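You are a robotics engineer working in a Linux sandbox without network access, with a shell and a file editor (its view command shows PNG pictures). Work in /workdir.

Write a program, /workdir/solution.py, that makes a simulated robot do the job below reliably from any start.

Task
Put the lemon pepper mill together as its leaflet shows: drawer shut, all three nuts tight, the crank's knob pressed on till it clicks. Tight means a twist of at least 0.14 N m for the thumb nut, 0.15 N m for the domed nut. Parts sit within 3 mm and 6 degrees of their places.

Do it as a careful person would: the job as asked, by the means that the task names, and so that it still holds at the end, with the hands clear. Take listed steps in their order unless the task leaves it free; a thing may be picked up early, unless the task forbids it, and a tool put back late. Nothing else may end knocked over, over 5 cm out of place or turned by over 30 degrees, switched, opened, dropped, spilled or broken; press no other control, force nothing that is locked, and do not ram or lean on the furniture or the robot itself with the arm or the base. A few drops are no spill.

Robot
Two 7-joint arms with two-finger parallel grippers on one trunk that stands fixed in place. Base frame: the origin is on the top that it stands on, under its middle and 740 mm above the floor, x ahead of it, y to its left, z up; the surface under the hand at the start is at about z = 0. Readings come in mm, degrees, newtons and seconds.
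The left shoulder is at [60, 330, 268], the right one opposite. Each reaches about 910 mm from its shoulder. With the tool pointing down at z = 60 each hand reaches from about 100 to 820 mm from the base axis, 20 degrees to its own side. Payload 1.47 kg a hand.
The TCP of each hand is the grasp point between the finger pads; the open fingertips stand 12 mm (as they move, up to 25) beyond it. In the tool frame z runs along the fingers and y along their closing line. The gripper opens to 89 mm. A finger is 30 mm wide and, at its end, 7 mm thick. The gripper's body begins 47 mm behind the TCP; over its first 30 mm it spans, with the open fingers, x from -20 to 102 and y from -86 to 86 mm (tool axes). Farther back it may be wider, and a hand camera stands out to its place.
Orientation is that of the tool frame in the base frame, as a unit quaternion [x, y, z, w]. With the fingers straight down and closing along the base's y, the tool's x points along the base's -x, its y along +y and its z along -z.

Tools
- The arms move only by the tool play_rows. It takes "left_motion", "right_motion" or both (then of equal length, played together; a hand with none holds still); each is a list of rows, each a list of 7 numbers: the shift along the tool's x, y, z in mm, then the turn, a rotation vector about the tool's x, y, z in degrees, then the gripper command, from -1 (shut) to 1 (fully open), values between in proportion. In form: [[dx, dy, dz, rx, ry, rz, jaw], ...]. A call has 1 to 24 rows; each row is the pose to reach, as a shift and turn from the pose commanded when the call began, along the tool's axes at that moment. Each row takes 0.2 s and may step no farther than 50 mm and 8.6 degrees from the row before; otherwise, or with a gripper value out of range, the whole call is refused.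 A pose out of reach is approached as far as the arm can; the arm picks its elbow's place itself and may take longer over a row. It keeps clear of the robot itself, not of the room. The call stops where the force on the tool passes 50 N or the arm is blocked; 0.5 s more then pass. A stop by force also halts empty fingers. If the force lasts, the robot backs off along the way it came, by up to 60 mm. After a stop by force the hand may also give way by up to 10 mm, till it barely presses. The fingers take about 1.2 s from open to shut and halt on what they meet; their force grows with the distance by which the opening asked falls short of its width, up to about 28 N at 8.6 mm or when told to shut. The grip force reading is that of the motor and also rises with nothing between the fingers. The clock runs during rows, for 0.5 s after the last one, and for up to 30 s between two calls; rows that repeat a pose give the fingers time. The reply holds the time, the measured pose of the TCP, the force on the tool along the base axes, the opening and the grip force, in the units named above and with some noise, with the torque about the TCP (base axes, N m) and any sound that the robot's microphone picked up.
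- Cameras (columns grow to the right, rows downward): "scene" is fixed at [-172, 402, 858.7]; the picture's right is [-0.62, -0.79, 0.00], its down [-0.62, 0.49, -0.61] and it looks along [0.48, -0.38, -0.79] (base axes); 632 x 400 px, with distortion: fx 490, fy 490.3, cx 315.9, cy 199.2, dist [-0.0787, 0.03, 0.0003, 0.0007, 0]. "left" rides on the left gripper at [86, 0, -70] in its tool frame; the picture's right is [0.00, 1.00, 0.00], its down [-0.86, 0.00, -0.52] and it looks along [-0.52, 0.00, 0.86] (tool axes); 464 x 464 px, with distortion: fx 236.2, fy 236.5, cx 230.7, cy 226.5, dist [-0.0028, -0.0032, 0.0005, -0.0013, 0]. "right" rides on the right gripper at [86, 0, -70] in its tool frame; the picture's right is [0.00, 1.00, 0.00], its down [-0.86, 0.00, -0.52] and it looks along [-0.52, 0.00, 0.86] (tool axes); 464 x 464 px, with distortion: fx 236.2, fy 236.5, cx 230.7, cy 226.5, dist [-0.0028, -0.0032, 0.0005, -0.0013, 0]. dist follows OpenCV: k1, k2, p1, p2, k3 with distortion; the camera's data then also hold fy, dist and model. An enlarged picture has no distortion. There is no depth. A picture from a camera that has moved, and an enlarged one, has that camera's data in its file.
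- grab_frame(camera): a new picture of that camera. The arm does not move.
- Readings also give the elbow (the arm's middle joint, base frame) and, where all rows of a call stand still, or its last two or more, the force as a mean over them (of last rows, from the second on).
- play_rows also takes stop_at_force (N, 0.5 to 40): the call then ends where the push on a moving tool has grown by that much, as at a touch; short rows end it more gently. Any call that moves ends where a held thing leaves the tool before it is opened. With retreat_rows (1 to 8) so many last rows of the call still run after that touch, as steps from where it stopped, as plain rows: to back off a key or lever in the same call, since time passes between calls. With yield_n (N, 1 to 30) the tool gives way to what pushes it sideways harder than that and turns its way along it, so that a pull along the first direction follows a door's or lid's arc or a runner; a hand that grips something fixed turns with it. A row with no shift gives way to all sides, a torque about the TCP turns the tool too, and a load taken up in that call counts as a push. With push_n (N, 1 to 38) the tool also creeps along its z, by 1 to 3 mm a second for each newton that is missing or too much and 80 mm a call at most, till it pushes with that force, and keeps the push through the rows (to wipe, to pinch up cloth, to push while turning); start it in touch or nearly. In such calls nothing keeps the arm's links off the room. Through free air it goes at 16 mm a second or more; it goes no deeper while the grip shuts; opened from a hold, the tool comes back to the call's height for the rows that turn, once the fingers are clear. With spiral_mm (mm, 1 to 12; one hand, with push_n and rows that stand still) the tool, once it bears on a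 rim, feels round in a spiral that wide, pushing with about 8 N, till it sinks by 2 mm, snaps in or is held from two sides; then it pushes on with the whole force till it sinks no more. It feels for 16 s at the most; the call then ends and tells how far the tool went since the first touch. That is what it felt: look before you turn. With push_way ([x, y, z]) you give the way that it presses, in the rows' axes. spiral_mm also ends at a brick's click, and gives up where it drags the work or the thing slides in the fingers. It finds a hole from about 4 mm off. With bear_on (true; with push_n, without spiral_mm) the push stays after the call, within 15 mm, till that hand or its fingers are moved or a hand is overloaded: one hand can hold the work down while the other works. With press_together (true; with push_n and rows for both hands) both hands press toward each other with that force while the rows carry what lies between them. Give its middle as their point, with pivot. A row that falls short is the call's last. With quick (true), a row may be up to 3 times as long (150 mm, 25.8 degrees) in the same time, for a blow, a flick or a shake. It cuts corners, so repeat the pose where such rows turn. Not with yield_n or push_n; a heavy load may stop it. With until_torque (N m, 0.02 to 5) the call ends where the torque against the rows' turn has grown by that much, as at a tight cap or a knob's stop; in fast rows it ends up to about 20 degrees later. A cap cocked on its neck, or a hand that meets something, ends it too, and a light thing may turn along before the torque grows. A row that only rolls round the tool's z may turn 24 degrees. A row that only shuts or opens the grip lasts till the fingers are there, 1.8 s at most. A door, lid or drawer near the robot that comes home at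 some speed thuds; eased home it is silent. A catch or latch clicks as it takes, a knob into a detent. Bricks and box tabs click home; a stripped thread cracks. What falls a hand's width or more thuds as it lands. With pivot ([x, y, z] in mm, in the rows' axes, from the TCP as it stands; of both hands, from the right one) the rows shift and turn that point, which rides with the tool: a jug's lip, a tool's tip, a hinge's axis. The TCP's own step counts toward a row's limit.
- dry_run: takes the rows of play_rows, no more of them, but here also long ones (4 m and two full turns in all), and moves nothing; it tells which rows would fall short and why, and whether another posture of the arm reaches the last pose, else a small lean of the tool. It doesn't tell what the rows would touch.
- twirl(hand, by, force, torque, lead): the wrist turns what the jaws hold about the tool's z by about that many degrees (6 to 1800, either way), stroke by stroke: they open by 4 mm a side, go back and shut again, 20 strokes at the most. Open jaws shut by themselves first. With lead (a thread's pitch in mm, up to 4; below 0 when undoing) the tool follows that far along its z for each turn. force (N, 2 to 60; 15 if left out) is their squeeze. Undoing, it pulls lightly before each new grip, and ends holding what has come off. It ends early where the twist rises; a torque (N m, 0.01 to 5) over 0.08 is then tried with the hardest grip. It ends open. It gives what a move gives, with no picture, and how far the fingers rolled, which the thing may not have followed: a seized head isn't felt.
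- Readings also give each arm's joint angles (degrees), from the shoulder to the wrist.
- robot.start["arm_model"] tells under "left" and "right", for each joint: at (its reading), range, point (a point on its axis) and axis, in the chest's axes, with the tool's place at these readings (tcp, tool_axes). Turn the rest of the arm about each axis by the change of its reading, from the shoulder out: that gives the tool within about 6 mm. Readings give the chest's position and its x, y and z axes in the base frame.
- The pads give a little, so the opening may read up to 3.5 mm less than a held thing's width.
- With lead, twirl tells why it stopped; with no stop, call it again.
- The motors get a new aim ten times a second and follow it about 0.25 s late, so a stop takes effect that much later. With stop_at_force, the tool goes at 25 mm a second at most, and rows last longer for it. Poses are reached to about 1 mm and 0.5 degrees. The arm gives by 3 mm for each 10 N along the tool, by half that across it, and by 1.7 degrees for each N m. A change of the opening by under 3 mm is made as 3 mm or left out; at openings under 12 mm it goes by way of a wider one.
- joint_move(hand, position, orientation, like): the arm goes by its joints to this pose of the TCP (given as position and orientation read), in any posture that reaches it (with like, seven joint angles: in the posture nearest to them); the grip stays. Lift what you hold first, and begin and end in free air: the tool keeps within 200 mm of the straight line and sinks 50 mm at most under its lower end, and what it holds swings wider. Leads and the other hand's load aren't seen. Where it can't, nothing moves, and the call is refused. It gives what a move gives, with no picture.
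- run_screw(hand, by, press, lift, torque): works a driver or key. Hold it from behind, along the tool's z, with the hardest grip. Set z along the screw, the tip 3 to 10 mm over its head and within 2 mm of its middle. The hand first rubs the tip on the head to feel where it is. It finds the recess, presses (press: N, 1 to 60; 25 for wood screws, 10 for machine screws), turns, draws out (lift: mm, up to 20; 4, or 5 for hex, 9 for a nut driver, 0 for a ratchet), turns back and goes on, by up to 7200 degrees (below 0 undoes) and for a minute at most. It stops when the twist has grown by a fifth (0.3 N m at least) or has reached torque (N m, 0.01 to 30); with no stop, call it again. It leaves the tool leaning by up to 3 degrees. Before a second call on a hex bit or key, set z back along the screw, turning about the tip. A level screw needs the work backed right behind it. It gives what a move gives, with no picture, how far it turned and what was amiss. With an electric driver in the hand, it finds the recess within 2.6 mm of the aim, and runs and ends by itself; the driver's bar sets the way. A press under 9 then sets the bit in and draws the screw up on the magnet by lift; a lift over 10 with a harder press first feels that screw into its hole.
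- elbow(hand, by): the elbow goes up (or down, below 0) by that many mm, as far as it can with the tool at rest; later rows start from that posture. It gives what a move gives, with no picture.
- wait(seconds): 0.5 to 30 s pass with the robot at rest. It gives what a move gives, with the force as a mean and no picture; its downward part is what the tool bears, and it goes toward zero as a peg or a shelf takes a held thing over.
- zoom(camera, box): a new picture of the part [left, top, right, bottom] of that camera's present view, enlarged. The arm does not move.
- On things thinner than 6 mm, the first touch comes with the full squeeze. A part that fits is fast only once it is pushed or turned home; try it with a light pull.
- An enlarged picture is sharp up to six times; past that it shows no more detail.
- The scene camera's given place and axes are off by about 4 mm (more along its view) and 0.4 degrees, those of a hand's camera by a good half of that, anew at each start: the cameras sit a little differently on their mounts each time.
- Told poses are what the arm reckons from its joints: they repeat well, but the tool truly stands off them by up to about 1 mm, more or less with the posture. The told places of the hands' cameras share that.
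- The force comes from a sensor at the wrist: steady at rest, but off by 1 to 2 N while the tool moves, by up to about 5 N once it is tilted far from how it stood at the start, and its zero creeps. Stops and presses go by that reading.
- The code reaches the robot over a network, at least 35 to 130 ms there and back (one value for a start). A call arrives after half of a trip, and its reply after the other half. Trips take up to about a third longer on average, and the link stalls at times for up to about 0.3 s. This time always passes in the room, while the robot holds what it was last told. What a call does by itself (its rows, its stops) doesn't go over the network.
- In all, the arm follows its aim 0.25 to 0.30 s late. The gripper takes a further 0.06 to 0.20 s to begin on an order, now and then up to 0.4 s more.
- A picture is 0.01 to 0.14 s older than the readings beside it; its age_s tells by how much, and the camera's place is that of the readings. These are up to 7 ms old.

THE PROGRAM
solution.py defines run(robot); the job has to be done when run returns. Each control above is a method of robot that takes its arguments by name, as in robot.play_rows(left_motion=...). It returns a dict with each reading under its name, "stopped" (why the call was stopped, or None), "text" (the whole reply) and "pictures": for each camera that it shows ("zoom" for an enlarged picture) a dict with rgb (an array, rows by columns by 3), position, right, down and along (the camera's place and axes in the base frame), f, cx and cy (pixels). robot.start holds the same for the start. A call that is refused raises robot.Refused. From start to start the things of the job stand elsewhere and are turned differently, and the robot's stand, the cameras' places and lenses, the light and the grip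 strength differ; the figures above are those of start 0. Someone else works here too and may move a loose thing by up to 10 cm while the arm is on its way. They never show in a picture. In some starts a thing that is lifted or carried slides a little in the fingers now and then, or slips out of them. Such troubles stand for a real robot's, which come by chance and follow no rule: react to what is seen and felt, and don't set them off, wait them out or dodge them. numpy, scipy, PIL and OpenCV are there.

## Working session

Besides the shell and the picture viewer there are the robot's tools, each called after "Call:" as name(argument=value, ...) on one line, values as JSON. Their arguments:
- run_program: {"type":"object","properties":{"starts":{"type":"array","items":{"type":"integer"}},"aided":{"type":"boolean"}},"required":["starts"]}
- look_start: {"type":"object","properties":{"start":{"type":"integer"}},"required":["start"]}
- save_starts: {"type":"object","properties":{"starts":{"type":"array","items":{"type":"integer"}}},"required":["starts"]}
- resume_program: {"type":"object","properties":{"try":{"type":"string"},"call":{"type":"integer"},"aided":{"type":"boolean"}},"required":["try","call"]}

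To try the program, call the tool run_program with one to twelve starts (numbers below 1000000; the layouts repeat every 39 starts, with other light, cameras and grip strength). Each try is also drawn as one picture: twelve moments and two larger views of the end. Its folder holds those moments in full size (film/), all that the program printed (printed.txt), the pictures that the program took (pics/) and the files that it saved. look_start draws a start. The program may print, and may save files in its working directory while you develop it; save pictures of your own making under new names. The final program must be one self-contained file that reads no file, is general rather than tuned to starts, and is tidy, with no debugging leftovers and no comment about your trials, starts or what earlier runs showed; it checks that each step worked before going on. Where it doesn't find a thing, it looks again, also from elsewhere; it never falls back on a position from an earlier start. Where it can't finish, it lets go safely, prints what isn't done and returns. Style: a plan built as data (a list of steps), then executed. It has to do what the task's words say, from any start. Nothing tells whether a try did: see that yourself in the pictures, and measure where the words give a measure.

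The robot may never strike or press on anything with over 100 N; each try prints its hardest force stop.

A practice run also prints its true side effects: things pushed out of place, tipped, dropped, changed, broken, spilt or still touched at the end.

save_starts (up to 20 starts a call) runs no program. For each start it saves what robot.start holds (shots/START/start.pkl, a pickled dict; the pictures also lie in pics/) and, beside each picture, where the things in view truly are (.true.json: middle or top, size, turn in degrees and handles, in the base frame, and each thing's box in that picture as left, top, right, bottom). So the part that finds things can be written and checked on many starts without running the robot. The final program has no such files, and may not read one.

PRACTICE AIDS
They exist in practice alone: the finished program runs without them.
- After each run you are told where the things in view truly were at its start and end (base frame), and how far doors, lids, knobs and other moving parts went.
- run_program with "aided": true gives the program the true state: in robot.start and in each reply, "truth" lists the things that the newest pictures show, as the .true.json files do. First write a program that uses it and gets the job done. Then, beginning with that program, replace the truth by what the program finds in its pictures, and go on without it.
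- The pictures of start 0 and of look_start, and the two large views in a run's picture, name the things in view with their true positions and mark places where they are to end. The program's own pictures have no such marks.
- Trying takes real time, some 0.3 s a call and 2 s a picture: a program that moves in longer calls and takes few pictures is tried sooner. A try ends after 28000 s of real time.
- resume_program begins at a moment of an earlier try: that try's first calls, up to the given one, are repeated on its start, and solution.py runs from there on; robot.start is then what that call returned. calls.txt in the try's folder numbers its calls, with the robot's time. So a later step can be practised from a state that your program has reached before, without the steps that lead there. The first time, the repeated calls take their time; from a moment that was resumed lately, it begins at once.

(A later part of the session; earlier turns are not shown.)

View /workdir/dev/m1.png

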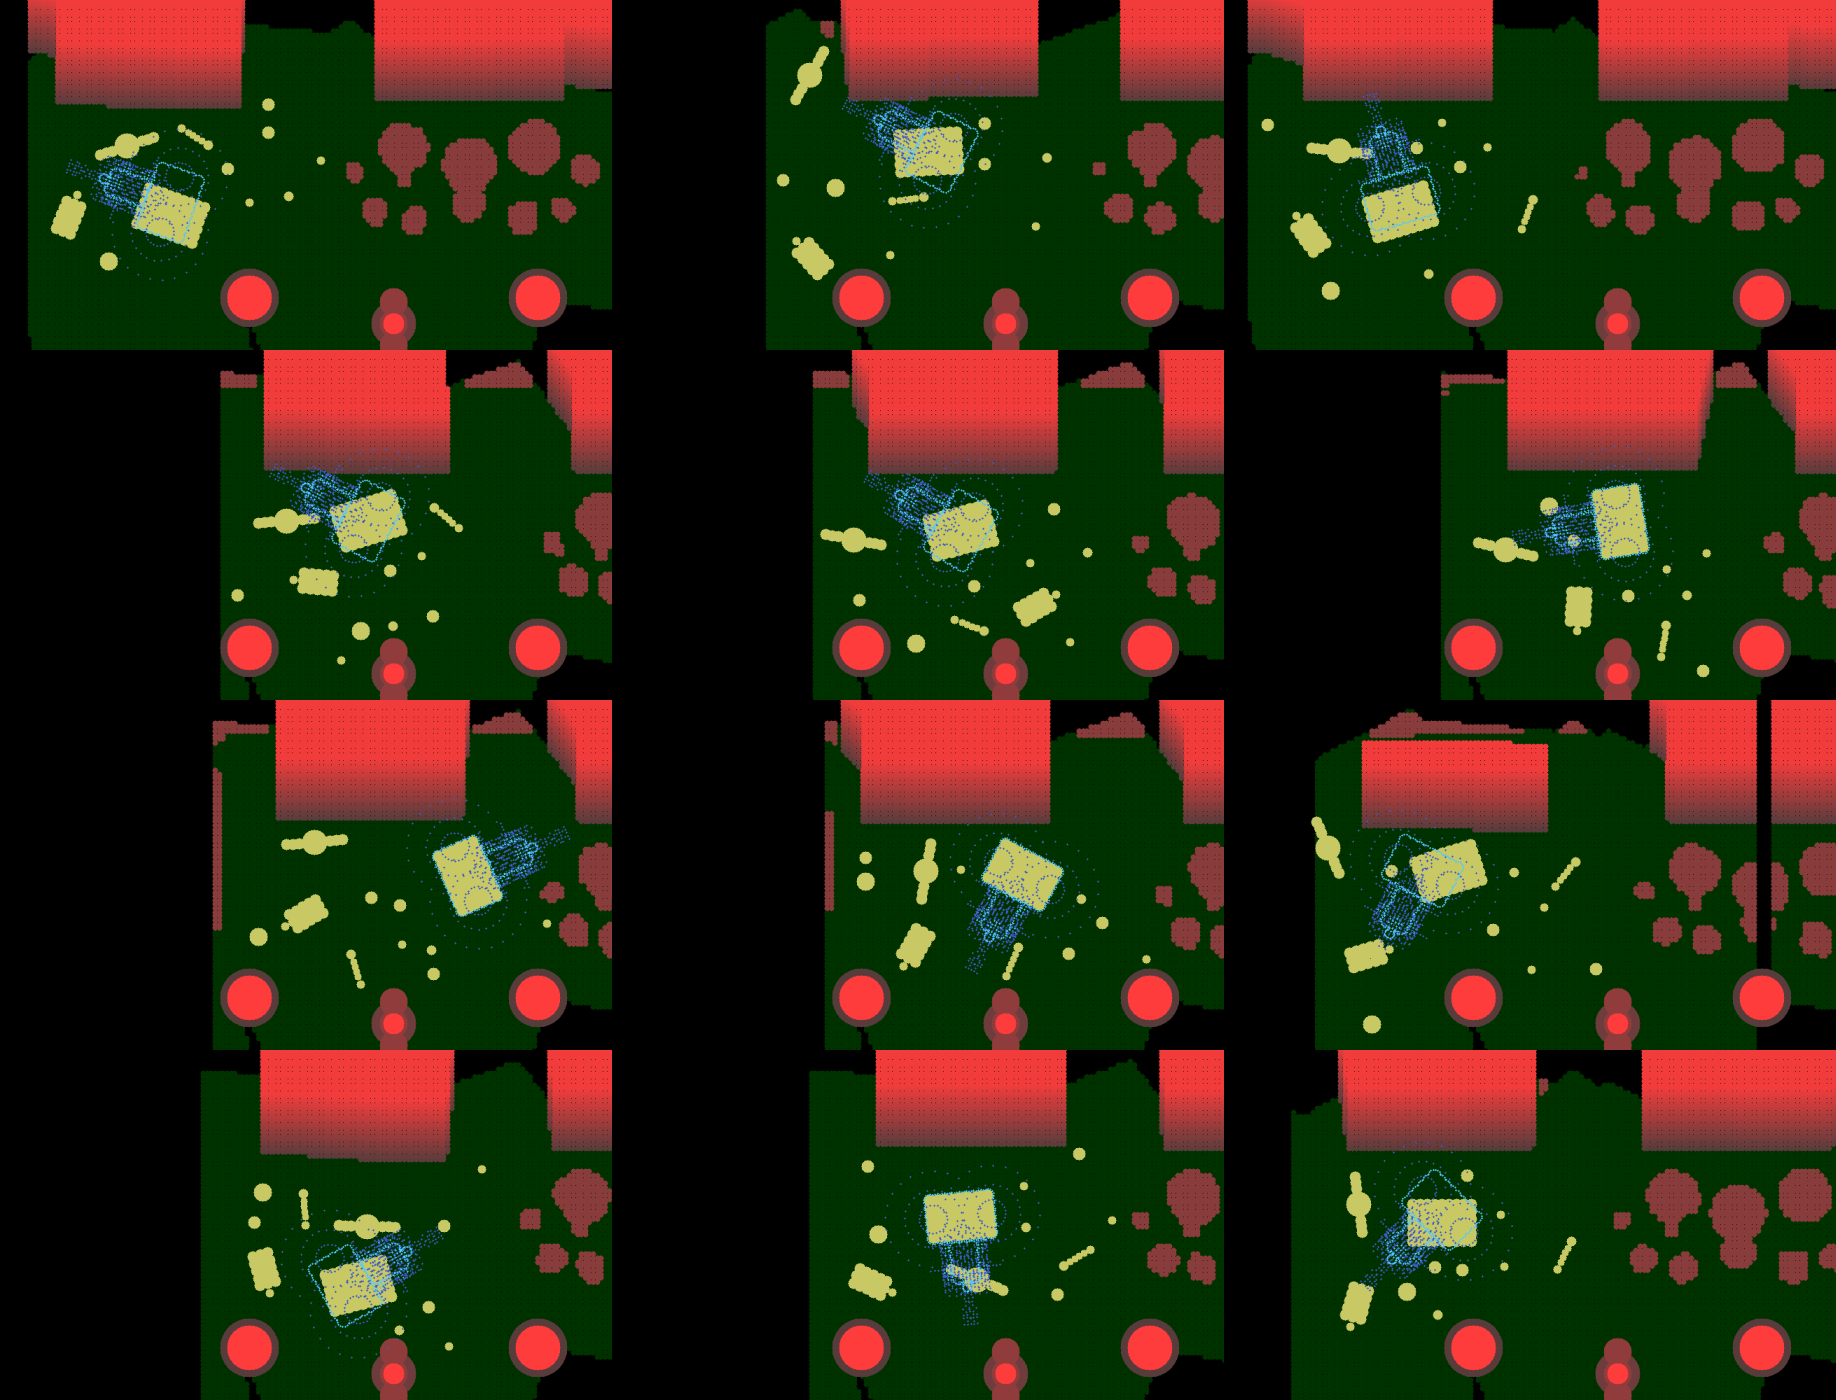

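```bash
cd /workdir && wc -l src/*.py && cat dev/mk.sh && cat src/10_head.py src/20_parts.py
```

```text
   99 src/10_head.py
  147 src/20_parts.py
  124 src/30_vision.py
  123 src/40_find.py
  220 src/50_hand.py
  406 src/60_bench.py
  405 src/70_steps.py
   67 src/80_plan.py
   23 src/95_dev.py
   40 src/96_truth.py
 1654 total
#!/bin/bash
# dev build: numbered sources + optional extra file
cd /workdir; cat src/[0-9]*.py $@ > solution.py; python3 -c "import ast;ast.parse(open('solution.py').read())"
"""Puts the lemon pepper mill together in the order of its leaflet.

The job is the list PLAN at the end of this file. Every part is found with the hand cameras,
measured from close by, set in its place by feel and checked before the next one is taken.
Lengths are in mm, angles in degrees, forces in N and torques in N m.
"""
from dataclasses import dataclass, replace
from functools import cache
from itertools import product

import cv2
import numpy as np
from scipy.spatial.transform import Rotation


class Trouble(Exception):
    """Something did not work; the step may be tried again."""


# ---------------------------------------------------------------- geometry

UP = np.array([0.0, 0.0, 1.0])


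def wrap(angle, period=360.0):
    return (angle + period / 2) % period - period / 2


def length(vector):
    return float(np.linalg.norm(vector))


def bearing(vector):
    return float(np.degrees(np.arctan2(vector[1], vector[0])))


def heading(angle):
    return np.array([np.cos(np.radians(angle)), np.sin(np.radians(angle)), 0.0])


def turned(vector):
    """The matrix of a rotation vector."""
    return cv2.Rodrigues(np.radians(np.asarray(vector, float)))[0]


def turn_of(matrix):
    """The rotation vector of a matrix."""
    return Rotation.from_matrix(matrix).as_rotvec(degrees=True)


@dataclass(frozen=True, eq=False)
class Pose:
    at: np.ndarray
    axes: np.ndarray

    def __matmul__(self, other):
        return Pose(self.carry(other.at), self.axes @ other.axes)

    def carry(self, points):
        return np.asarray(points, float) @ self.axes.T + self.at

    def inverse(self):
        return Pose(-self.at @ self.axes, self.axes.T)

    def shifted(self, by):
        return Pose(self.at + by, self.axes)

    def raised(self, by):
        return self.shifted(by * UP)

    def at_height(self, z):
        return self.raised(z - self.at[2])

    def toward(self, other, share):
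        turn = turn_of(self.axes.T @ other.axes)
        return Pose(self.at + share * (other.at - self.at), self.axes @ turned(share * turn))

    @property
    def yaw(self):
        return wrap(bearing(self.axes[:, 1]) - 90)

    @property
    def dip(self):
        """How far the x axis points below the level."""
        return float(np.degrees(np.arcsin(np.clip(-self.axes[2, 0], -1, 1))))


def flat(x=0.0, y=0.0, z=0.0, yaw=0.0):
    """An upright pose."""
    return Pose(np.array([x, y, z], float), turned([0, 0, yaw]))


def pitched(angle):
    return Pose(np.zeros(3), turned([0, angle, 0]))


def pointing_down(x, y, z, yaw, lean=0.0):
    """A tool pose. At yaw 0 the camera is on the -x side; a positive lean lowers the camera."""
    return flat(x, y, z, yaw) @ pitched(180 - lean)


# ---------------------------------------------------------------- the parts
# An edge is an array of pairs of points: a sample, and a neighbour that gives its direction.

def circle(x, y, z, radius, count=36, span=(0, 360)):
    angle = np.radians(span[0] + (span[1] - span[0]) * (np.arange(count) + 0.5) / count)
    angle = np.stack([angle, angle + 0.005], 1)
    return np.stack([x + radius * np.cos(angle), y + radius * np.sin(angle), z + 0 * angle], 2)


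def line(start, end, count=16):
    share = (np.arange(count) + 1) / (count + 1)
    share = np.stack([share, share + 0.002], 1)[..., None]
    return np.array(start, float) * (1 - share) + np.array(end, float) * share


def rectangle(x0, x1, y0, y1, z, count=16):
    corners = [(x0, y0, z), (x1, y0, z), (x1, y1, z), (x0, y1, z)]
    return joined(*[line(corners[k - 1], corners[k], count) for k in range(4)])


def joined(*edges):
    return np.concatenate(edges)


def mirrored(edges, axis):
    """The edges together with their mirror image."""
    return joined(edges, edges * np.where(np.arange(3) == axis, -1, 1))


def outline(profile, eye, count=30):
    """The edges that bound a turned part, given as (radius, z) from below, as it is seen from the eye."""
    radius, z = np.array(profile, float).T
    rise, inward = np.diff(z), -np.diff(radius)
    facing = (rise * radius[:-1] + inward * (z[:-1] - eye[2])) / (rise * length(eye[:2]) + 1e-9)
    graze = np.concatenate([[0], np.arccos(np.clip(facing, -1, 1)), [np.pi]])
    path = np.stack([radius.repeat(2), graze.repeat(2)[1:-1], z.repeat(2)])
    run = np.append(0, np.hypot(np.diff(path[1]) * path[0, 1:], 0.7 * np.diff(path[2])).cumsum())
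    spots = (np.arange(count)[:, None] + [0.5, 0.52]) * run[-1] / count
    out, angle, up = (np.interp(spots, run, column) for column in path)
    edges = mirrored(np.stack([out * np.cos(angle), out * np.sin(angle), up], 2), 1)
    edges = flat(yaw=bearing(eye)).carry(edges)
    sight = edges[:, :1] + np.linspace(-0.25, 0.25, 40)[:, None] * (eye - edges[:, :1])
    solid = np.interp(sight[..., 2], z, radius, 0, 0)
    return edges[(np.hypot(sight[..., 0], sight[..., 1]) > solid - 0.2).all(1)]


def discs_over(x0, x1, y0, y1, top, radius=14):
    """Discs (x, y, radius, top) that cover a rectangle."""
    inset = 0.8 * radius
    xs, ys = (np.linspace(a + inset, b - inset, int((b - a) / (1.2 * radius))) for a, b in ((x0, x1), (y0, y1)))
    return [(x, y, radius, top) for x in xs for y in ys]


@dataclass(frozen=True)
class Hold:
    """A way to take a part: where, with which tool yaws, how wide it is there, how low the fingertips go."""
    at: tuple
    yaws: tuple
    width: float
    tips: float
    spare: float = 16.0


@dataclass(frozen=True, eq=False)
class Kind:
    """The looks and the shape of a part, in a frame that stands on its underside."""
    name: str
    tone: tuple                    # brightness, redness and blueness against the table
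    edges: np.ndarray
    discs: list                    # upright cylinders (x, y, radius, top) that cover it
    hold: Hold                     # the hold in which it is fitted
    other_holds: tuple = ()        # more holds for moving it about
    symmetry: float = 0.0          # the turn after which it is the same again; 0 for round parts
    profile: tuple = ()            # of rounded parts, whose edges depend on where they are seen from

    def edges_from(self, eye):
        return outline(self.profile, eye, 50) if self.profile else self.edges

    @property
    def height(self):
        return max(disc[3] for disc in self.discs)

    def discs_at(self, pose):
        discs = np.array(self.discs, float)
        tops = pose.carry(discs[:, [0, 1, 3]])
        return np.column_stack([tops[:, :2], discs[:, 2], tops[:, 2]])

    @cache
    def contour(self, gap=0.0, z=0.0):
        """Points all round the part, a gap away from it."""
        discs = np.array(self.discs, float)
        points = joined(*[circle(x, y, z, abs(radius + gap), 16) for x, y, radius, _ in discs])[:, 0]
        return points[(np.linalg.norm(points[:, None, :2] - discs[:, :2], axis=2) - discs[:, 2]).min(1) > gap - 1]


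ANY_YAW = tuple(range(0, 360, 15))

BOX = Kind(
    "mill box", (0.0, 0.55, -0.15),
    joined(rectangle(-76, 76, -48, 52, 74, 24), circle(0, 0, 74, 22.5, 40)),
    discs_over(-78, 78, -54, 54, 74) + [(-62, 0, 4, 88), (62, 0, 4, 88)],
    Hold((0, 36), (0, 180), 35, 60, 9), symmetry=360)
DRAWER = Kind(
    "drawer", (0.45, 0.41, -0.21),
    joined(mirrored(line((23.3, 2, 34.4), (23.3, 77, 34.4)), 0), mirrored(line((28.3, 2, 34.4), (28.3, 77, 34.4)), 0),
           line((-22, 79, 34.4), (22, 79, 34.4)), line((-22, -0.3, 38.5), (22, -0.3, 38.5)),
           line((-22, -6, 38.5), (22, -6, 38.5)), mirrored(line((8, -17, 20), (8, -25, 20), 8), 0)),
    discs_over(-29, 29, -6, 84, 39) + [(0, -17, 11, 28)],
    Hold((0, 19), (90, 270), 56.5, 8),
    (Hold((0, 42), (90, 270), 56.5, 8), Hold((0, 64), (90, 270), 56.5, 8), Hold((0, 81.5), (0, 180), 5, 18),
     Hold((25.8, 42), (90, 270), 5, 18), Hold((-25.8, 42), (90, 270), 5, 18)), 360)
RING = Kind(
    "ring burr", (0.7, 0.22, 0.06), joined(circle(0, 0, 28, 17.95), circle(0, 0, 27, 22)), [(0, 0, 22, 28)],
    Hold((0, 0), ANY_YAW, 44, 18.5), (Hold((0, 0), ANY_YAW, 44, 6),))
SHAFT = Kind(
    "burr shaft", (0.2, 0.17, 0.06),
    joined(circle(0, 0, 92.6, 2, 24), rectangle(-4, 4, -4, 4, 80.8, 8), circle(0, 0, 70, 5.5, 16)),
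    [(0, 0, 15, 22), (0, 0, 8, 93)],
    Hold((0, 0), (0, 90, 180, 270), 8, 71.5), (Hold((0, 0), ANY_YAW, 12, 40, 20),), 90)
HOPPER = Kind(
    "hopper", (-0.1, 0.68, -0.31),
    joined(circle(0, 0, 36, 29.55), circle(0, 0, 36, 26.35), circle(0, 0, 36, 11.1, 16), circle(0, 0, 36, 6.4, 16),
           mirrored(joined(mirrored(line((42, 11, 4), (72, 11, 4), 10), 1), line((73, -10, 4), (73, 10, 4), 6),
                           circle(62, 0, 4, 3.8, 10)), 0)),
    [(0, 0, 30, 36)] + [(x, 0, 14, 4) for x in (-64, -50, -36, 36, 50, 64)],
    Hold((0, 0), (0, 180, 30, 150, 210, 330), 59, 21), (Hold((0, 0), ANY_YAW, 59, 16),), 180)
THUMB_NUT = Kind(
    "thumb nut", (0.0, 0.44, -0.76), joined(circle(0, 0, 16, 10.03), circle(0, 0, 16, 3.3, 20)), [(0, 0, 11, 16)],
    Hold((0, 0), ANY_YAW, 22, 6), (Hold((0, 0), ANY_YAW, 22, 2),))
COLLAR = Kind(
    "setting collar", (-0.43, 0.21, 0.11), joined(circle(0, 0, 14, 14.05), circle(0, 0, 14, 6.5, 28)), [(0, 0, 15, 14)],
    Hold((0, 0), ANY_YAW, 30, 3))
CRANK = Kind(
    "crank", (-0.25, 0.22, 0.12),
    joined(circle(0, 0, 12, 12, 30, (40, 320)), rectangle(-4.4, 4.4, -4.4, 4.4, 12, 6),
           mirrored(line((14, 6.9, 8.2), (62, 6.9, 8.2)), 1), circle(72, 0, 9, 10, 24, (-130, 130))),
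    [(0, 0, 12, 12), (18, 0, 9, 9), (30, 0, 9, 9), (42, 0, 9, 9), (54, 0, 9, 9), (72, 0, 10, 23)],
    Hold((30, 0), (0, 180), 14, 2), (Hold((42, 0), (0, 180), 14, 2),), 360)
DOMED_NUT = Kind(
    "domed nut", (0.5, 0.22, 0.1), joined(circle(0, 0, 17, 9), circle(0, 0, 20, 3, 20)), [(0, 0, 12, 20)],
    Hold((0, 0), ANY_YAW, 24, 3), profile=((8.5, 0), (11.45, 3.4), (11.55, 15), (9.5, 17.3), (5, 19.3)))
KNOB = Kind(
    "crank knob", (0.35, 0.44, -0.26), joined(circle(0, 0, 27, 14), circle(0, 0, 34, 5, 20)), [(0, 0, 15, 34)],
    Hold((0, 0), ANY_YAW, 30, 10),
    profile=((11, 0), (11, 4), (9.5, 7.2), (13.8, 14.6), (15, 20.3), (15, 27.2), (12, 32.2), (5, 34.4)))
```

```bash
cd /workdir && cat src/30_vision.py src/40_find.py
```

```text
# ---------------------------------------------------------------- measuring in pictures

class View:
    """An undistorted picture and the pose of the camera that took it."""

    def __init__(self, picture, told, mount_error):
        self.rgb = picture["rgb"]
        self.focal = picture["f"]
        self.middle = np.array([picture["cx"], picture["cy"]])
        self.told = told
        self.correct(mount_error)
        red, green, blue = cv2.split(np.log(self.rgb.astype(np.float32) + 12))
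        self.tones = cv2.merge([cv2.GaussianBlur((red + green + blue) / 3, (0, 0), 0.9),
                                cv2.GaussianBlur(red - green, (0, 0), 1.2),
                                cv2.GaussianBlur(blue - green, (0, 0), 1.2)])

    def correct(self, mount_error):
        self.camera = self.told @ Pose(mount_error[:3], turned(mount_error[3:]))

    def project(self, points):
        seen = (points - self.camera.at) @ self.camera.axes
        return self.middle + self.focal * seen[..., :2] / np.maximum(seen[..., 2:], 1.0)

    def shows(self, pixels, border=3):
        return ((pixels > border) & (pixels < np.array(self.rgb.shape[1::-1]) - 1 - border)).all(-1)

    def sample(self, pixels):
        """Brightness, redness and blueness (all logarithmic) at an array of rows of pixels."""
        return cv2.remap(self.tones, pixels.astype(np.float32), None, cv2.INTER_LINEAR,
                         borderMode=cv2.BORDER_REPLICATE)

    def scale(self, point):
        """Pixels for each mm at a point."""
        return self.focal / max(1.0, (point - self.camera.at) @ self.camera.axes[:, 2])

    def nearest_edges(self, edges, reach):
        """For each sample of the edges: the best edge within reach (pixels), its normal, whether there is one."""
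        pixels = self.project(edges)
        spot, along = pixels[:, 0], pixels[:, 1] - pixels[:, 0]
        along /= np.linalg.norm(along, axis=1, keepdims=True) + 1e-9
        normal = along[:, ::-1] * [1, -1]
        steps = np.arange(-np.ceil(reach) - 1.5, np.ceil(reach) + 1.6, 0.5)
        track = spot[:, None] + steps[None, :, None] * normal[:, None]
        tones = sum(self.sample(track + k * along[:, None]) for k in (-2, 0, 2)) / 3
        slope = np.linalg.norm((tones[:, 4:] - tones[:, :-4]) * TONE_WEIGHTS, axis=2)
        before, here, after, steps = slope[:, :-2], slope[:, 1:-1], slope[:, 2:], steps[3:-3]
        worth = ((here >= before) & (here > after) & (here > 0.05)) * np.sqrt(here) * np.exp(-0.5 * (steps / reach) ** 2)
        best = np.arange(len(spot)), worth.argmax(1)
        found = (worth[best] > 0) & self.shows(spot)
        bend = np.minimum(before[best] - 2 * here[best] + after[best], -1e-6)
        offset = np.where(found, steps[best[1]] + 0.25 * (before[best] - after[best]) / bend, 0)
        return spot + offset[:, None] * normal, normal, found


TONE_WEIGHTS = np.array([1.0, 2.0, 1.2], np.float32)


def fit(views, model, spread, reach):
    """Find the values for which model(values), a list of edges for each view, lies on the pictures' edges.

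    The values start at zero and are expected within their spread; reach is the search range in mm.
    Returns them with the share of the samples that ended on an edge.
    """
    stiffness = 1 / np.array(spread, float) ** 2
    values = np.zeros(len(spread))
    scales = [view.scale(edges[:, 0].mean(0)) for view, edges in zip(views, model(values))]
    for span in np.geomspace(reach, 0.4, 6):
        shown = model(values)
        reaches = [max(2.0, span * scale) for scale in scales]
        hits = [view.nearest_edges(edges, r) for view, edges, r in zip(views, shown, reaches)]
        goal, normal, found = (np.concatenate(column) for column in zip(*hits))
        slack = np.concatenate([np.full(len(edges), r / 3) for edges, r in zip(shown, reaches)])

        def misses(trial):
            pixels = [view.project(edges[:, 0]) for view, edges in zip(views, model(trial))]
            return ((np.concatenate(pixels) - goal) * normal).sum(1)

        miss = misses(values)
        slopes = np.stack([(misses(values + 0.01 * unit) - miss) / 0.01 for unit in np.eye(len(values))], 1)
        change = np.zeros(len(values))
        for soft in (3, 3, 2, 2, 1, 1, 1, 1):
            weighted = slopes.T * found / (1 + ((miss + slopes @ change) / (soft * slack)) ** 2) ** 2
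            change = -np.linalg.solve(weighted @ slopes + np.diag(stiffness), weighted @ miss + stiffness * values)
        values = values + change
    inside = np.concatenate([view.shows(view.project(edges[:, 0])) for view, edges in zip(views, model(values))])
    on_edge = found & (np.abs(misses(values)) < 2 * slack)
    return values, on_edge.sum() / max(inside.sum(), 0.5 * len(inside))


def fit_pose(views, edges, guess, spread, reach):
    """The pose of a part near a guess, and how well it fits. Edges are given for each view.

    The spread tells how far off the guess may be along and about the part's own axes.
    """
    free = np.flatnonzero(spread)

    def pose(values):
        change = np.zeros(6)
        change[free] = values
        return guess @ Pose(change[:3], turned(change[3:]))

    values, quality = fit(views, lambda trial: list(map(pose(trial).carry, edges)), np.array(spread)[free], reach)
    return pose(values), quality


def fit_upright(view, kind, edges, guess, reach):
    """The pose of a part whose height is known, and how well it fits."""
    spread = (5, 5, 0, 0, 0, 10 if kind.symmetry else 0)
    twists = (0, -30, 30) if kind.symmetry == 90 else (0,)
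    return max((fit_pose([view], [edges], guess @ flat(yaw=twist), spread, reach) for twist in twists),
               key=lambda fitted: fitted[1])


def fit_mount(views, edges, guess):
    """The error of the camera's mount, from pictures of one upright part taken from several sides."""
    def model(values):
        for view in views:
            view.correct(values[3:])
        return [(guess @ flat(values[0], values[1], 0, values[2])).carry(edges)] * len(views)

    values, quality = fit(views, model, [5, 5, 5, 2, 2, 2, 0.25, 0.25, 0.25], 9.0)
    return values[3:], guess @ flat(values[0], values[1], 0, values[2]), quality


# ---------------------------------------------------------------- finding things on the table

CELL = 3.0
GRID = np.stack(np.meshgrid(np.arange(-60, 780, CELL), np.arange(-600, 1000, CELL), indexing="ij"), -1)
BEFORE_ROBOT = (np.abs(GRID - [260, 0]) < [160, 320]).all(-1)


def disk(radius):
    return cv2.getStructuringElement(cv2.MORPH_ELLIPSE, (2 * radius + 1,) * 2)


def on_grid(view, image, z):
    """What an image of the view holds above each cell of the grid at a height; zero outside of it."""
    camera, (right, down) = view.camera, view.middle
    lens = np.array([[view.focal, 0, right], [0, view.focal, down], [0, 0, 1]])
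    plane = np.array([[0, CELL, 0], [CELL, 0, 0], np.append(GRID[0, 0], z) - camera.at]).T
    return cv2.warpPerspective(image.astype(np.float32), lens @ camera.axes.T @ plane, GRID.shape[1::-1],
                               flags=cv2.INTER_LINEAR | cv2.WARP_INVERSE_MAP)


def pooled(views, images, z):
    """The mean of one image for each view above each cell, and how many views show the cell."""
    count = sum(on_grid(view, np.ones(view.rgb.shape[:2]), z) for view in views)
    return sum(on_grid(view, image, z) for view, image in zip(views, images)) / np.maximum(count, 1), count


def tone_of_table(views):
    shown = [on_grid(view, np.ones(view.rgb.shape[:2]), 0) * BEFORE_ROBOT > 0.99 for view in views]
    return np.median(np.concatenate([on_grid(view, view.tones, 0)[cells] for view, cells in zip(views, shown)]), 0)


def tell_table(view, table_tone):
    """Mark the pixels of a view that show the bare table, and rate all tones against these."""
    brightness, redness, blueness = cv2.split(view.tones - table_tone)
    alike = (redness < 0.12) & (np.abs(blueness) < 0.14)
    rough = cv2.GaussianBlur(np.abs(brightness - cv2.GaussianBlur(brightness, (0, 0), 1.5)), (0, 0), 1.5)
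    grain, exposure = (np.median(rough[alike]), np.median(brightness[alike])) if alike.mean() > 0.03 else (0, 0)
    covered = cv2.morphologyEx((~alike | (rough > max(0.008, 2.8 * grain))).astype(np.uint8), cv2.MORPH_CLOSE, disk(5))
    for contour in cv2.findContours(covered, cv2.RETR_LIST, cv2.CHAIN_APPROX_SIMPLE)[0]:
        if cv2.minEnclosingCircle(contour)[1] < 40:
            cv2.fillConvexPoly(covered, cv2.convexHull(contour), 1)
    view.bare = covered == 0
    view.plain = alike & (rough < 0.02)
    view.contrast = view.tones - table_tone - np.float32([exposure, 0, 0])


def sightings(views, kind, allowed):
    """The best places, with scores, where the views show a part's colour on its edges and the table round it."""
    likeness = [np.exp(-0.5 * (((view.contrast - kind.tone) / [0.35, 0.08, 0.12]) ** 2).sum(2)) for view in views]
    likeness = [cv2.dilate(image * ~view.plain, disk(2)) for view, image in zip(views, likeness)]
    edges, foot, around, rim = kind.edges[::2, 0].copy(), kind.contour(-6, 3), kind.contour(9, 0), 45
    edges[:, 2] = np.round(edges[:, 2] / 4) * 4
    layers = {z: pooled(views, likeness, z)[0] for z in set(edges[:, 2])}
    layers[3] = pooled(views, [~view.bare for view in views], 3)[0]
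    layers[0] = np.minimum(1, 2.5 * pooled(views, [view.plain for view in views], 0)[0])
    layers = {z: np.pad(layer, rim) for z, layer in layers.items()}
    rows, columns = GRID.shape[:2]

    def mean_at(points, yaw):
        cells = np.round(flat(yaw=yaw).carry(points)[:, :2] / CELL).astype(int) + rim
        return sum(layers[z][i:i + rows, j:j + columns] for (i, j), z in zip(cells, points[:, 2])) / len(points)

    best, best_yaw = np.zeros((rows, columns)), np.zeros((rows, columns))
    for yaw in range(0, int(kind.symmetry), 4) if kind.symmetry > 90 else [0]:
        score = mean_at(edges, yaw) * mean_at(foot, yaw) * mean_at(around, yaw) ** 3 * allowed
        best_yaw[score > best] = yaw
        best = np.maximum(best, score)
    found = []
    while len(found) < 4 and best.max() > max([0.15] + [0.7 * score for score, _ in found]):
        cell = np.unravel_index(best.argmax(), best.shape)
        found.append((best[cell], flat(*GRID[cell], 0, best_yaw[cell])))
        best[np.linalg.norm(GRID - GRID[cell], axis=2) < 30] = 0
    return found


def find(views, kind, allowed):
    """The pose of a part in the allowed cells of the grid, or None."""
    found = []
    for score, pose in sightings(views, kind, allowed):
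        showing = [view for view in views if view.shows(view.project(pose.carry(kind.edges[:, 0]))).mean() > 0.8]
        showing = sorted(showing, key=lambda view: length(view.camera.at - pose.at))[:3]
        for guess in [pose, pose @ flat(yaw=180)] if kind is BOX else [pose]:
            fits = [fit_upright(view, kind, kind.edges_from(guess.inverse().carry(view.camera.at)), guess, 6.0)
                    for view in showing] or [(guess, 0.0)]
            quality = np.mean([quality for _, quality in fits])
            found.append((score * (0.3 + quality), max(fits, key=lambda fitted: fitted[1])[0]))
    log('find', kind.name, [(round(float(s), 2), p.at[:2].round().tolist(), round(p.yaw)) for s, p in found])  # DEV
    FOUND[:] = sorted(found, key=lambda f: -f[0])  # DEV
    return max(found, key=lambda sighting: sighting[0])[1] if found else None


def cells_near(discs, distance):
    """The cells of the grid within a distance of any of the discs."""
    cells = np.zeros(GRID.shape[:2], np.uint8)
    for x, y, radius, _ in discs:
        row, column = np.round(([x, y] - GRID[0, 0]) / CELL)
        cv2.circle(cells, (int(column), int(row)), int(round((radius + distance) / CELL)), 1, -1)
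    return cells > 0


def opened(cells, width):
    """The cells without what is narrower than a width."""
    square = np.ones((int(width / CELL) | 1,) * 2, np.uint8)
    return cv2.morphologyEx(cells.astype(np.uint8), cv2.MORPH_OPEN, square, borderValue=0) > 0


def map_table(views, known):
    """The cells in which there is table, and discs for all that stands on it besides the known discs.

    Wide things are leaflets that lean back; smaller ones are taken to be as high as a jar.
    """
    share, count = pooled(views, [~view.bare for view in views], 8)
    bare = (count > 0.99) & (share < 0.85)
    on_table = np.broadcast_to(bare.sum(0) * CELL > 150, bare.shape)
    unknown = on_table & ~bare & ~cells_near(known, 20)
    leaflets = opened(unknown & (GRID[..., 0] > 300), 150)
    tops = np.where(opened(unknown & (count > 0.99), 15), 95.0, 0.0)
    tops[cv2.dilate(leaflets.astype(np.uint8), disk(4)) > 0] = 0
    tops[leaflets] = np.minimum(270, 12 + 1.8 * CELL * leaflets.cumsum(0))[leaflets]
    spots, tops = GRID[::3, ::3], tops[::3, ::3]
    return on_table & (count > 0.99), np.column_stack([spots[tops > 0], np.full((tops > 0).sum(), 6.5), tops[tops > 0]])
```

```bash
cd /workdir && cat src/50_hand.py
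```

```text
# ---------------------------------------------------------------- a hand

FULL_OPENING = 89.0
CAMERA_MOUNT = Pose(np.array([85.6, 0.0, -70.0]), turned([0, -31.13, 0]) @ turned([0, 0, 90]))
WRIST_BEHIND, WRIST_ASIDE = 247.0, 76.0
MOST_ROLL = 158.0


def fingertip(opening):
    """How far the fingertips stand beyond the TCP; they swing on links of 55 mm."""
    return float(np.sqrt(55 ** 2 - (opening / 2 - 8.9) ** 2) - 29.8)


@cache
def gripper_points(opening):
    """Points on the outside of the gripper and its camera, in the tool's frame."""
    half, tip = opening / 2, fingertip(opening)
    knuckle = 52 + 0.39 * opening
    blocks = [((-16, 16), (half, half + 7), (tip - 40, tip)),
              ((-9, 9), (half + 14, half + 14), (tip - 40, tip - 9)),
              ((-15, 15), (half + 18, half + 18), (tip - 50, tip - 39)),
              ((-7, 7), (half + 20, half + 36), (tip - 50, tip - 50)),
              ((-7, 7), (half + 36, knuckle), (-35 - 0.15 * opening,) * 2),
              ((-24, 24), (0, 51), (-40, -40)),
              ((-38, 38), (0, 51), (-110, -110)),
              ((-58, -34), (0, 16), (-78, -78)),
              ((-58, -58), (0, 16), (-118, -118)),
              ((40, 70), (0, 7), (-80, -80)),
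              ((72, 100), (0, 15), (-54, -54)),
              ((107, 107), (0, 15), (-80, -70))]
    points = np.concatenate([
        np.stack(np.meshgrid(*[np.linspace(a, b, 1 + int(np.ceil((b - a) / 9))) for a, b in block]), -1).reshape(-1, 3)
        for block in blocks] + [circle(0, 0, z, 48, 8, (0, 180))[:, 0] for z in (-160, -220, -290)])
    return np.concatenate([points, points * [1, -1, 1]])


class Hand:
    """One arm with its gripper and camera."""

    def __init__(self, robot, side):
        self.robot, self.side = robot, side
        self.model = robot.start["arm_model"][side]
        self.chest = np.array(robot.start["chest position"], float)
        self.shoulder = self.chest + self.model["point"][0]
        self.outward = np.sign(self.shoulder[1])
        self.lens = robot.start["pictures"][side]
        self.mount_error = np.zeros(6)
        self.table_tone = None
        self.jaw = 1.0
        self.load, self.hold, self.held = None, None, None       # a part, its hold, its pose in the tool's frame
        self.note(robot.start)

    # readings

    def note(self, reply, aim=None):
        """Take the readings of a reply, and keep track of the commanded pose, which is not among them."""
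        def reading(name):
            return reply[f"{self.side}_{name}"]

        self.pose = Pose(np.array(reading("position"), float), Rotation.from_quat(reading("orientation")).as_matrix())
        self.force, self.torque = np.array(reading("force"), float), np.array(reading("torque"), float)
        self.opening, self.joints = reading("gripper_width"), np.array(reading("joint angles"), float)
        self.stopped, self.text = reply["stopped"], reply["text"]
        trace(self)  # DEV
        if aim is None or self.stopped:
            self.aim, self.readings = self.pose, 1
        else:
            self.aim = aim

    def rest(self, seconds=0.5):
        self.note(self.robot.wait(seconds=seconds), self.aim)

    # reach

    def roll_at(self, pose):
        """The angle of the last joint in the plain posture: 0 with the camera away from the shoulder."""
        return wrap(bearing(pose.carry([0, 0, -WRIST_BEHIND]) - self.shoulder) - 180 - pose.yaw)

    def stretch_at(self, pose):
        """The distance from the shoulder to the wrist."""
        way = pose.carry([0, 0, -WRIST_BEHIND]) - self.shoulder
        along = way @ pose.axes[:, 2]
        return float(np.hypot(along, length(way - along * pose.axes[:, 2]) - WRIST_ASIDE))

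    def reaches(self, *poses):
        return all(148 < self.stretch_at(pose) < 636 and abs(self.roll_at(pose)) < MOST_ROLL for pose in poses)

    def strain_at(self, pose):
        """A cost for coming near to the limits of the arm."""
        stretch = self.stretch_at(pose)
        return (self.roll_at(pose) / 120) ** 2 + max(0, stretch - 600, 180 - stretch) / 10

    def around(self, swing, distance, z):
        """The tool pointing down at a bearing and distance from the shoulder, the camera on its far side."""
        return pointing_down(*(self.shoulder + distance * heading(swing))[:2], z, swing - 180)

    def forward(self, joints):
        """The tool's pose at these joint angles, and its motion for each degree of each joint."""
        link, points, axes = Pose(self.chest, np.eye(3)), [], []
        for angle, zero, point, axis in zip(joints, self.model["at"], self.model["point"], self.model["axis"]):
            points.append(link.carry(point))
            axes.append(link.axes @ axis)
            turn = turned(np.multiply(axis, angle - zero))
            link = link @ Pose(point - turn @ point, turn)
        tool = link @ Pose(np.array(self.model["tcp"]), np.array(self.model["tool_axes"]).T)
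        return tool, np.vstack([np.radians(np.cross(axes, tool.at - np.array(points))).T, np.array(axes).T])

    def plain_posture(self, pose):
        """Joint angles for a pose with the elbow up and the arm in one upright plane."""
        sense = np.sign(self.model["axis"][0][2])
        joints = np.array([sense * bearing(pose.at - self.shoulder), -20, 0, 120, 0, 80, sense * self.roll_at(pose)])
        for _ in range(30):
            tool, motion = self.forward(joints)
            motion[:, 2] = 0
            error = np.concatenate([pose.at - tool.at, turn_of(pose.axes @ tool.axes.T)])
            step = motion.T @ np.linalg.solve(motion @ motion.T + 0.01 * np.eye(6), error)
            joints = joints + step * min(1.0, 15 / (np.abs(step).max() + 1e-9))
        return joints

    # motion

    def rows(self, poses):
        back = self.aim.inverse()
        steps = [back @ pose for pose in poses]
        return {f"{self.side}_motion": [[*map(float, s.at), *map(float, turn_of(s.axes)), self.jaw] for s in steps]}

    def can_follow(self, poses):
        return "fall short" not in self.robot.dry_run(**self.rows(poses))["text"]

    def play(self, poses, **options):
        """One call through these poses, a row each."""
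        self.note(self.robot.play_rows(**self.rows(poses), **options), None if "push_n" in options else poses[-1])

    def follow(self, corners, stride=36.0, turn=8.0, **options):
        """Go through the poses on straight lines. Returns False if the motion was stopped."""
        poses, last = [], self.aim
        for corner in corners:
            angle = length(turn_of(last.axes.T @ corner.axes))
            count = int(np.ceil(max(length(corner.at - last.at) / stride, angle / turn, 0.01)))
            poses += [last.toward(corner, (k + 1) / count) for k in range(count)]
            last = corner
        for first in range(0, len(poses), 24):
            self.play(poses[first:first + 24], **options)
            if self.stopped:
                return False
            if length(self.pose.at - self.aim.at) > 12 or length(turn_of(self.pose.axes.T @ self.aim.axes)) > 4:
                self.aim, self.readings = self.pose, 1
                raise Trouble(f"the {self.side} arm fell short of its pose")
        return True

    def move(self, *corners, **options):
        """Go through free air."""
        if not self.follow(corners, **options):
            raise Trouble(f"the {self.side} hand was stopped: {self.stopped}")
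        self.readings = min(self.readings + 1, 4)
        far = length(self.pose.at - self.aim.at) > 2
        self.aim = self.aim.toward(self.pose, 1 if far else 1 / self.readings)

    def settle(self, pose, within=0.35):
        """Come to rest as near to a pose as the joints' friction allows."""
        for attempt in range(6):
            self.move(*([pose.raised(1.5)] if attempt else []), pose, stride=12)
            if length((self.pose.at - pose.at)[:2]) < within:
                return

    def feel(self, pose, force=4.0, stride=4.0):
        """Go toward a pose till something is met. Returns whether something was."""
        return not self.follow([pose], stride=stride, stop_at_force=force)

    def swing(self, pose):
        """Go to a pose in free air by the joints, ending in the plain posture."""
        quaternion = Rotation.from_matrix(pose.axes).as_quat()
        self.note(self.robot.joint_move(hand=self.side, position=pose.at.tolist(), orientation=quaternion.tolist(),
                                        like=self.plain_posture(pose).tolist()), pose)

    def open_to(self, opening):
        self.jaw = float(np.clip(2 * opening / FULL_OPENING - 1, -1, 1))
        self.play([self.aim])

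    # pictures

    @property
    def camera(self):
        return self.pose @ CAMERA_MOUNT @ Pose(self.mount_error[:3], np.eye(3))

    def hides(self, points):
        """Which of the points lie in the fingers or the body of the gripper."""
        x, y, z = np.moveaxis(self.pose.inverse().carry(points), -1, 0)
        out, tip = np.abs(y) - self.opening / 2, fingertip(self.opening)
        return (np.abs(x) < 17) & (out > 1.5) & (out < 17 + (tip - z) / 3) & (z < tip + 1) | (np.abs(x) < 25) & (z < -39)

    def overview(self):
        """A picture of all that the camera sees before the fingers."""
        lens = self.lens
        half = 0.59 * lens["f"]
        return self.picture([lens["cx"] - half, 0, lens["cx"] + half, 2 * half])

    def picture(self, box):
        """An enlarged picture of a part of the camera's view, taken at rest."""
        self.rest()
        reply = self.robot.zoom(camera=self.side, box=[float(side) for side in box])
        shot = reply["pictures"]["zoom"]
        axes = Rotation.from_matrix(np.array([shot["right"], shot["down"], shot["along"]]).T).as_matrix()
        told = Pose(self.pose.at + axes @ CAMERA_MOUNT.axes.T @ CAMERA_MOUNT.at, axes)
        keep(self, reply, told)  # DEV
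        return View(shot, told, self.mount_error)

    def look_at(self, points, margin=10.0):
        """An enlarged picture of these points with a margin (mm) round them."""
        lens = self.lens
        size = min(lens["rgb"].shape[:2])
        seen = self.camera.inverse().carry(np.reshape(points, (-1, 3)))
        depth = np.maximum(seen[:, 2:], 20)
        pixels = [lens["cx"], lens["cy"]] + lens["f"] * seen[:, :2] / depth
        low, high = np.clip(pixels.min(0), 0, size), np.clip(pixels.max(0), 0, size)
        half = np.clip((high - low).max() / 2 + lens["f"] * margin / depth.mean(), size / 12, size / 2 - 8)
        middle = np.clip((low + high) / 2, half, size - half)
        return self.picture([*(middle - half), *(middle + half)])
```

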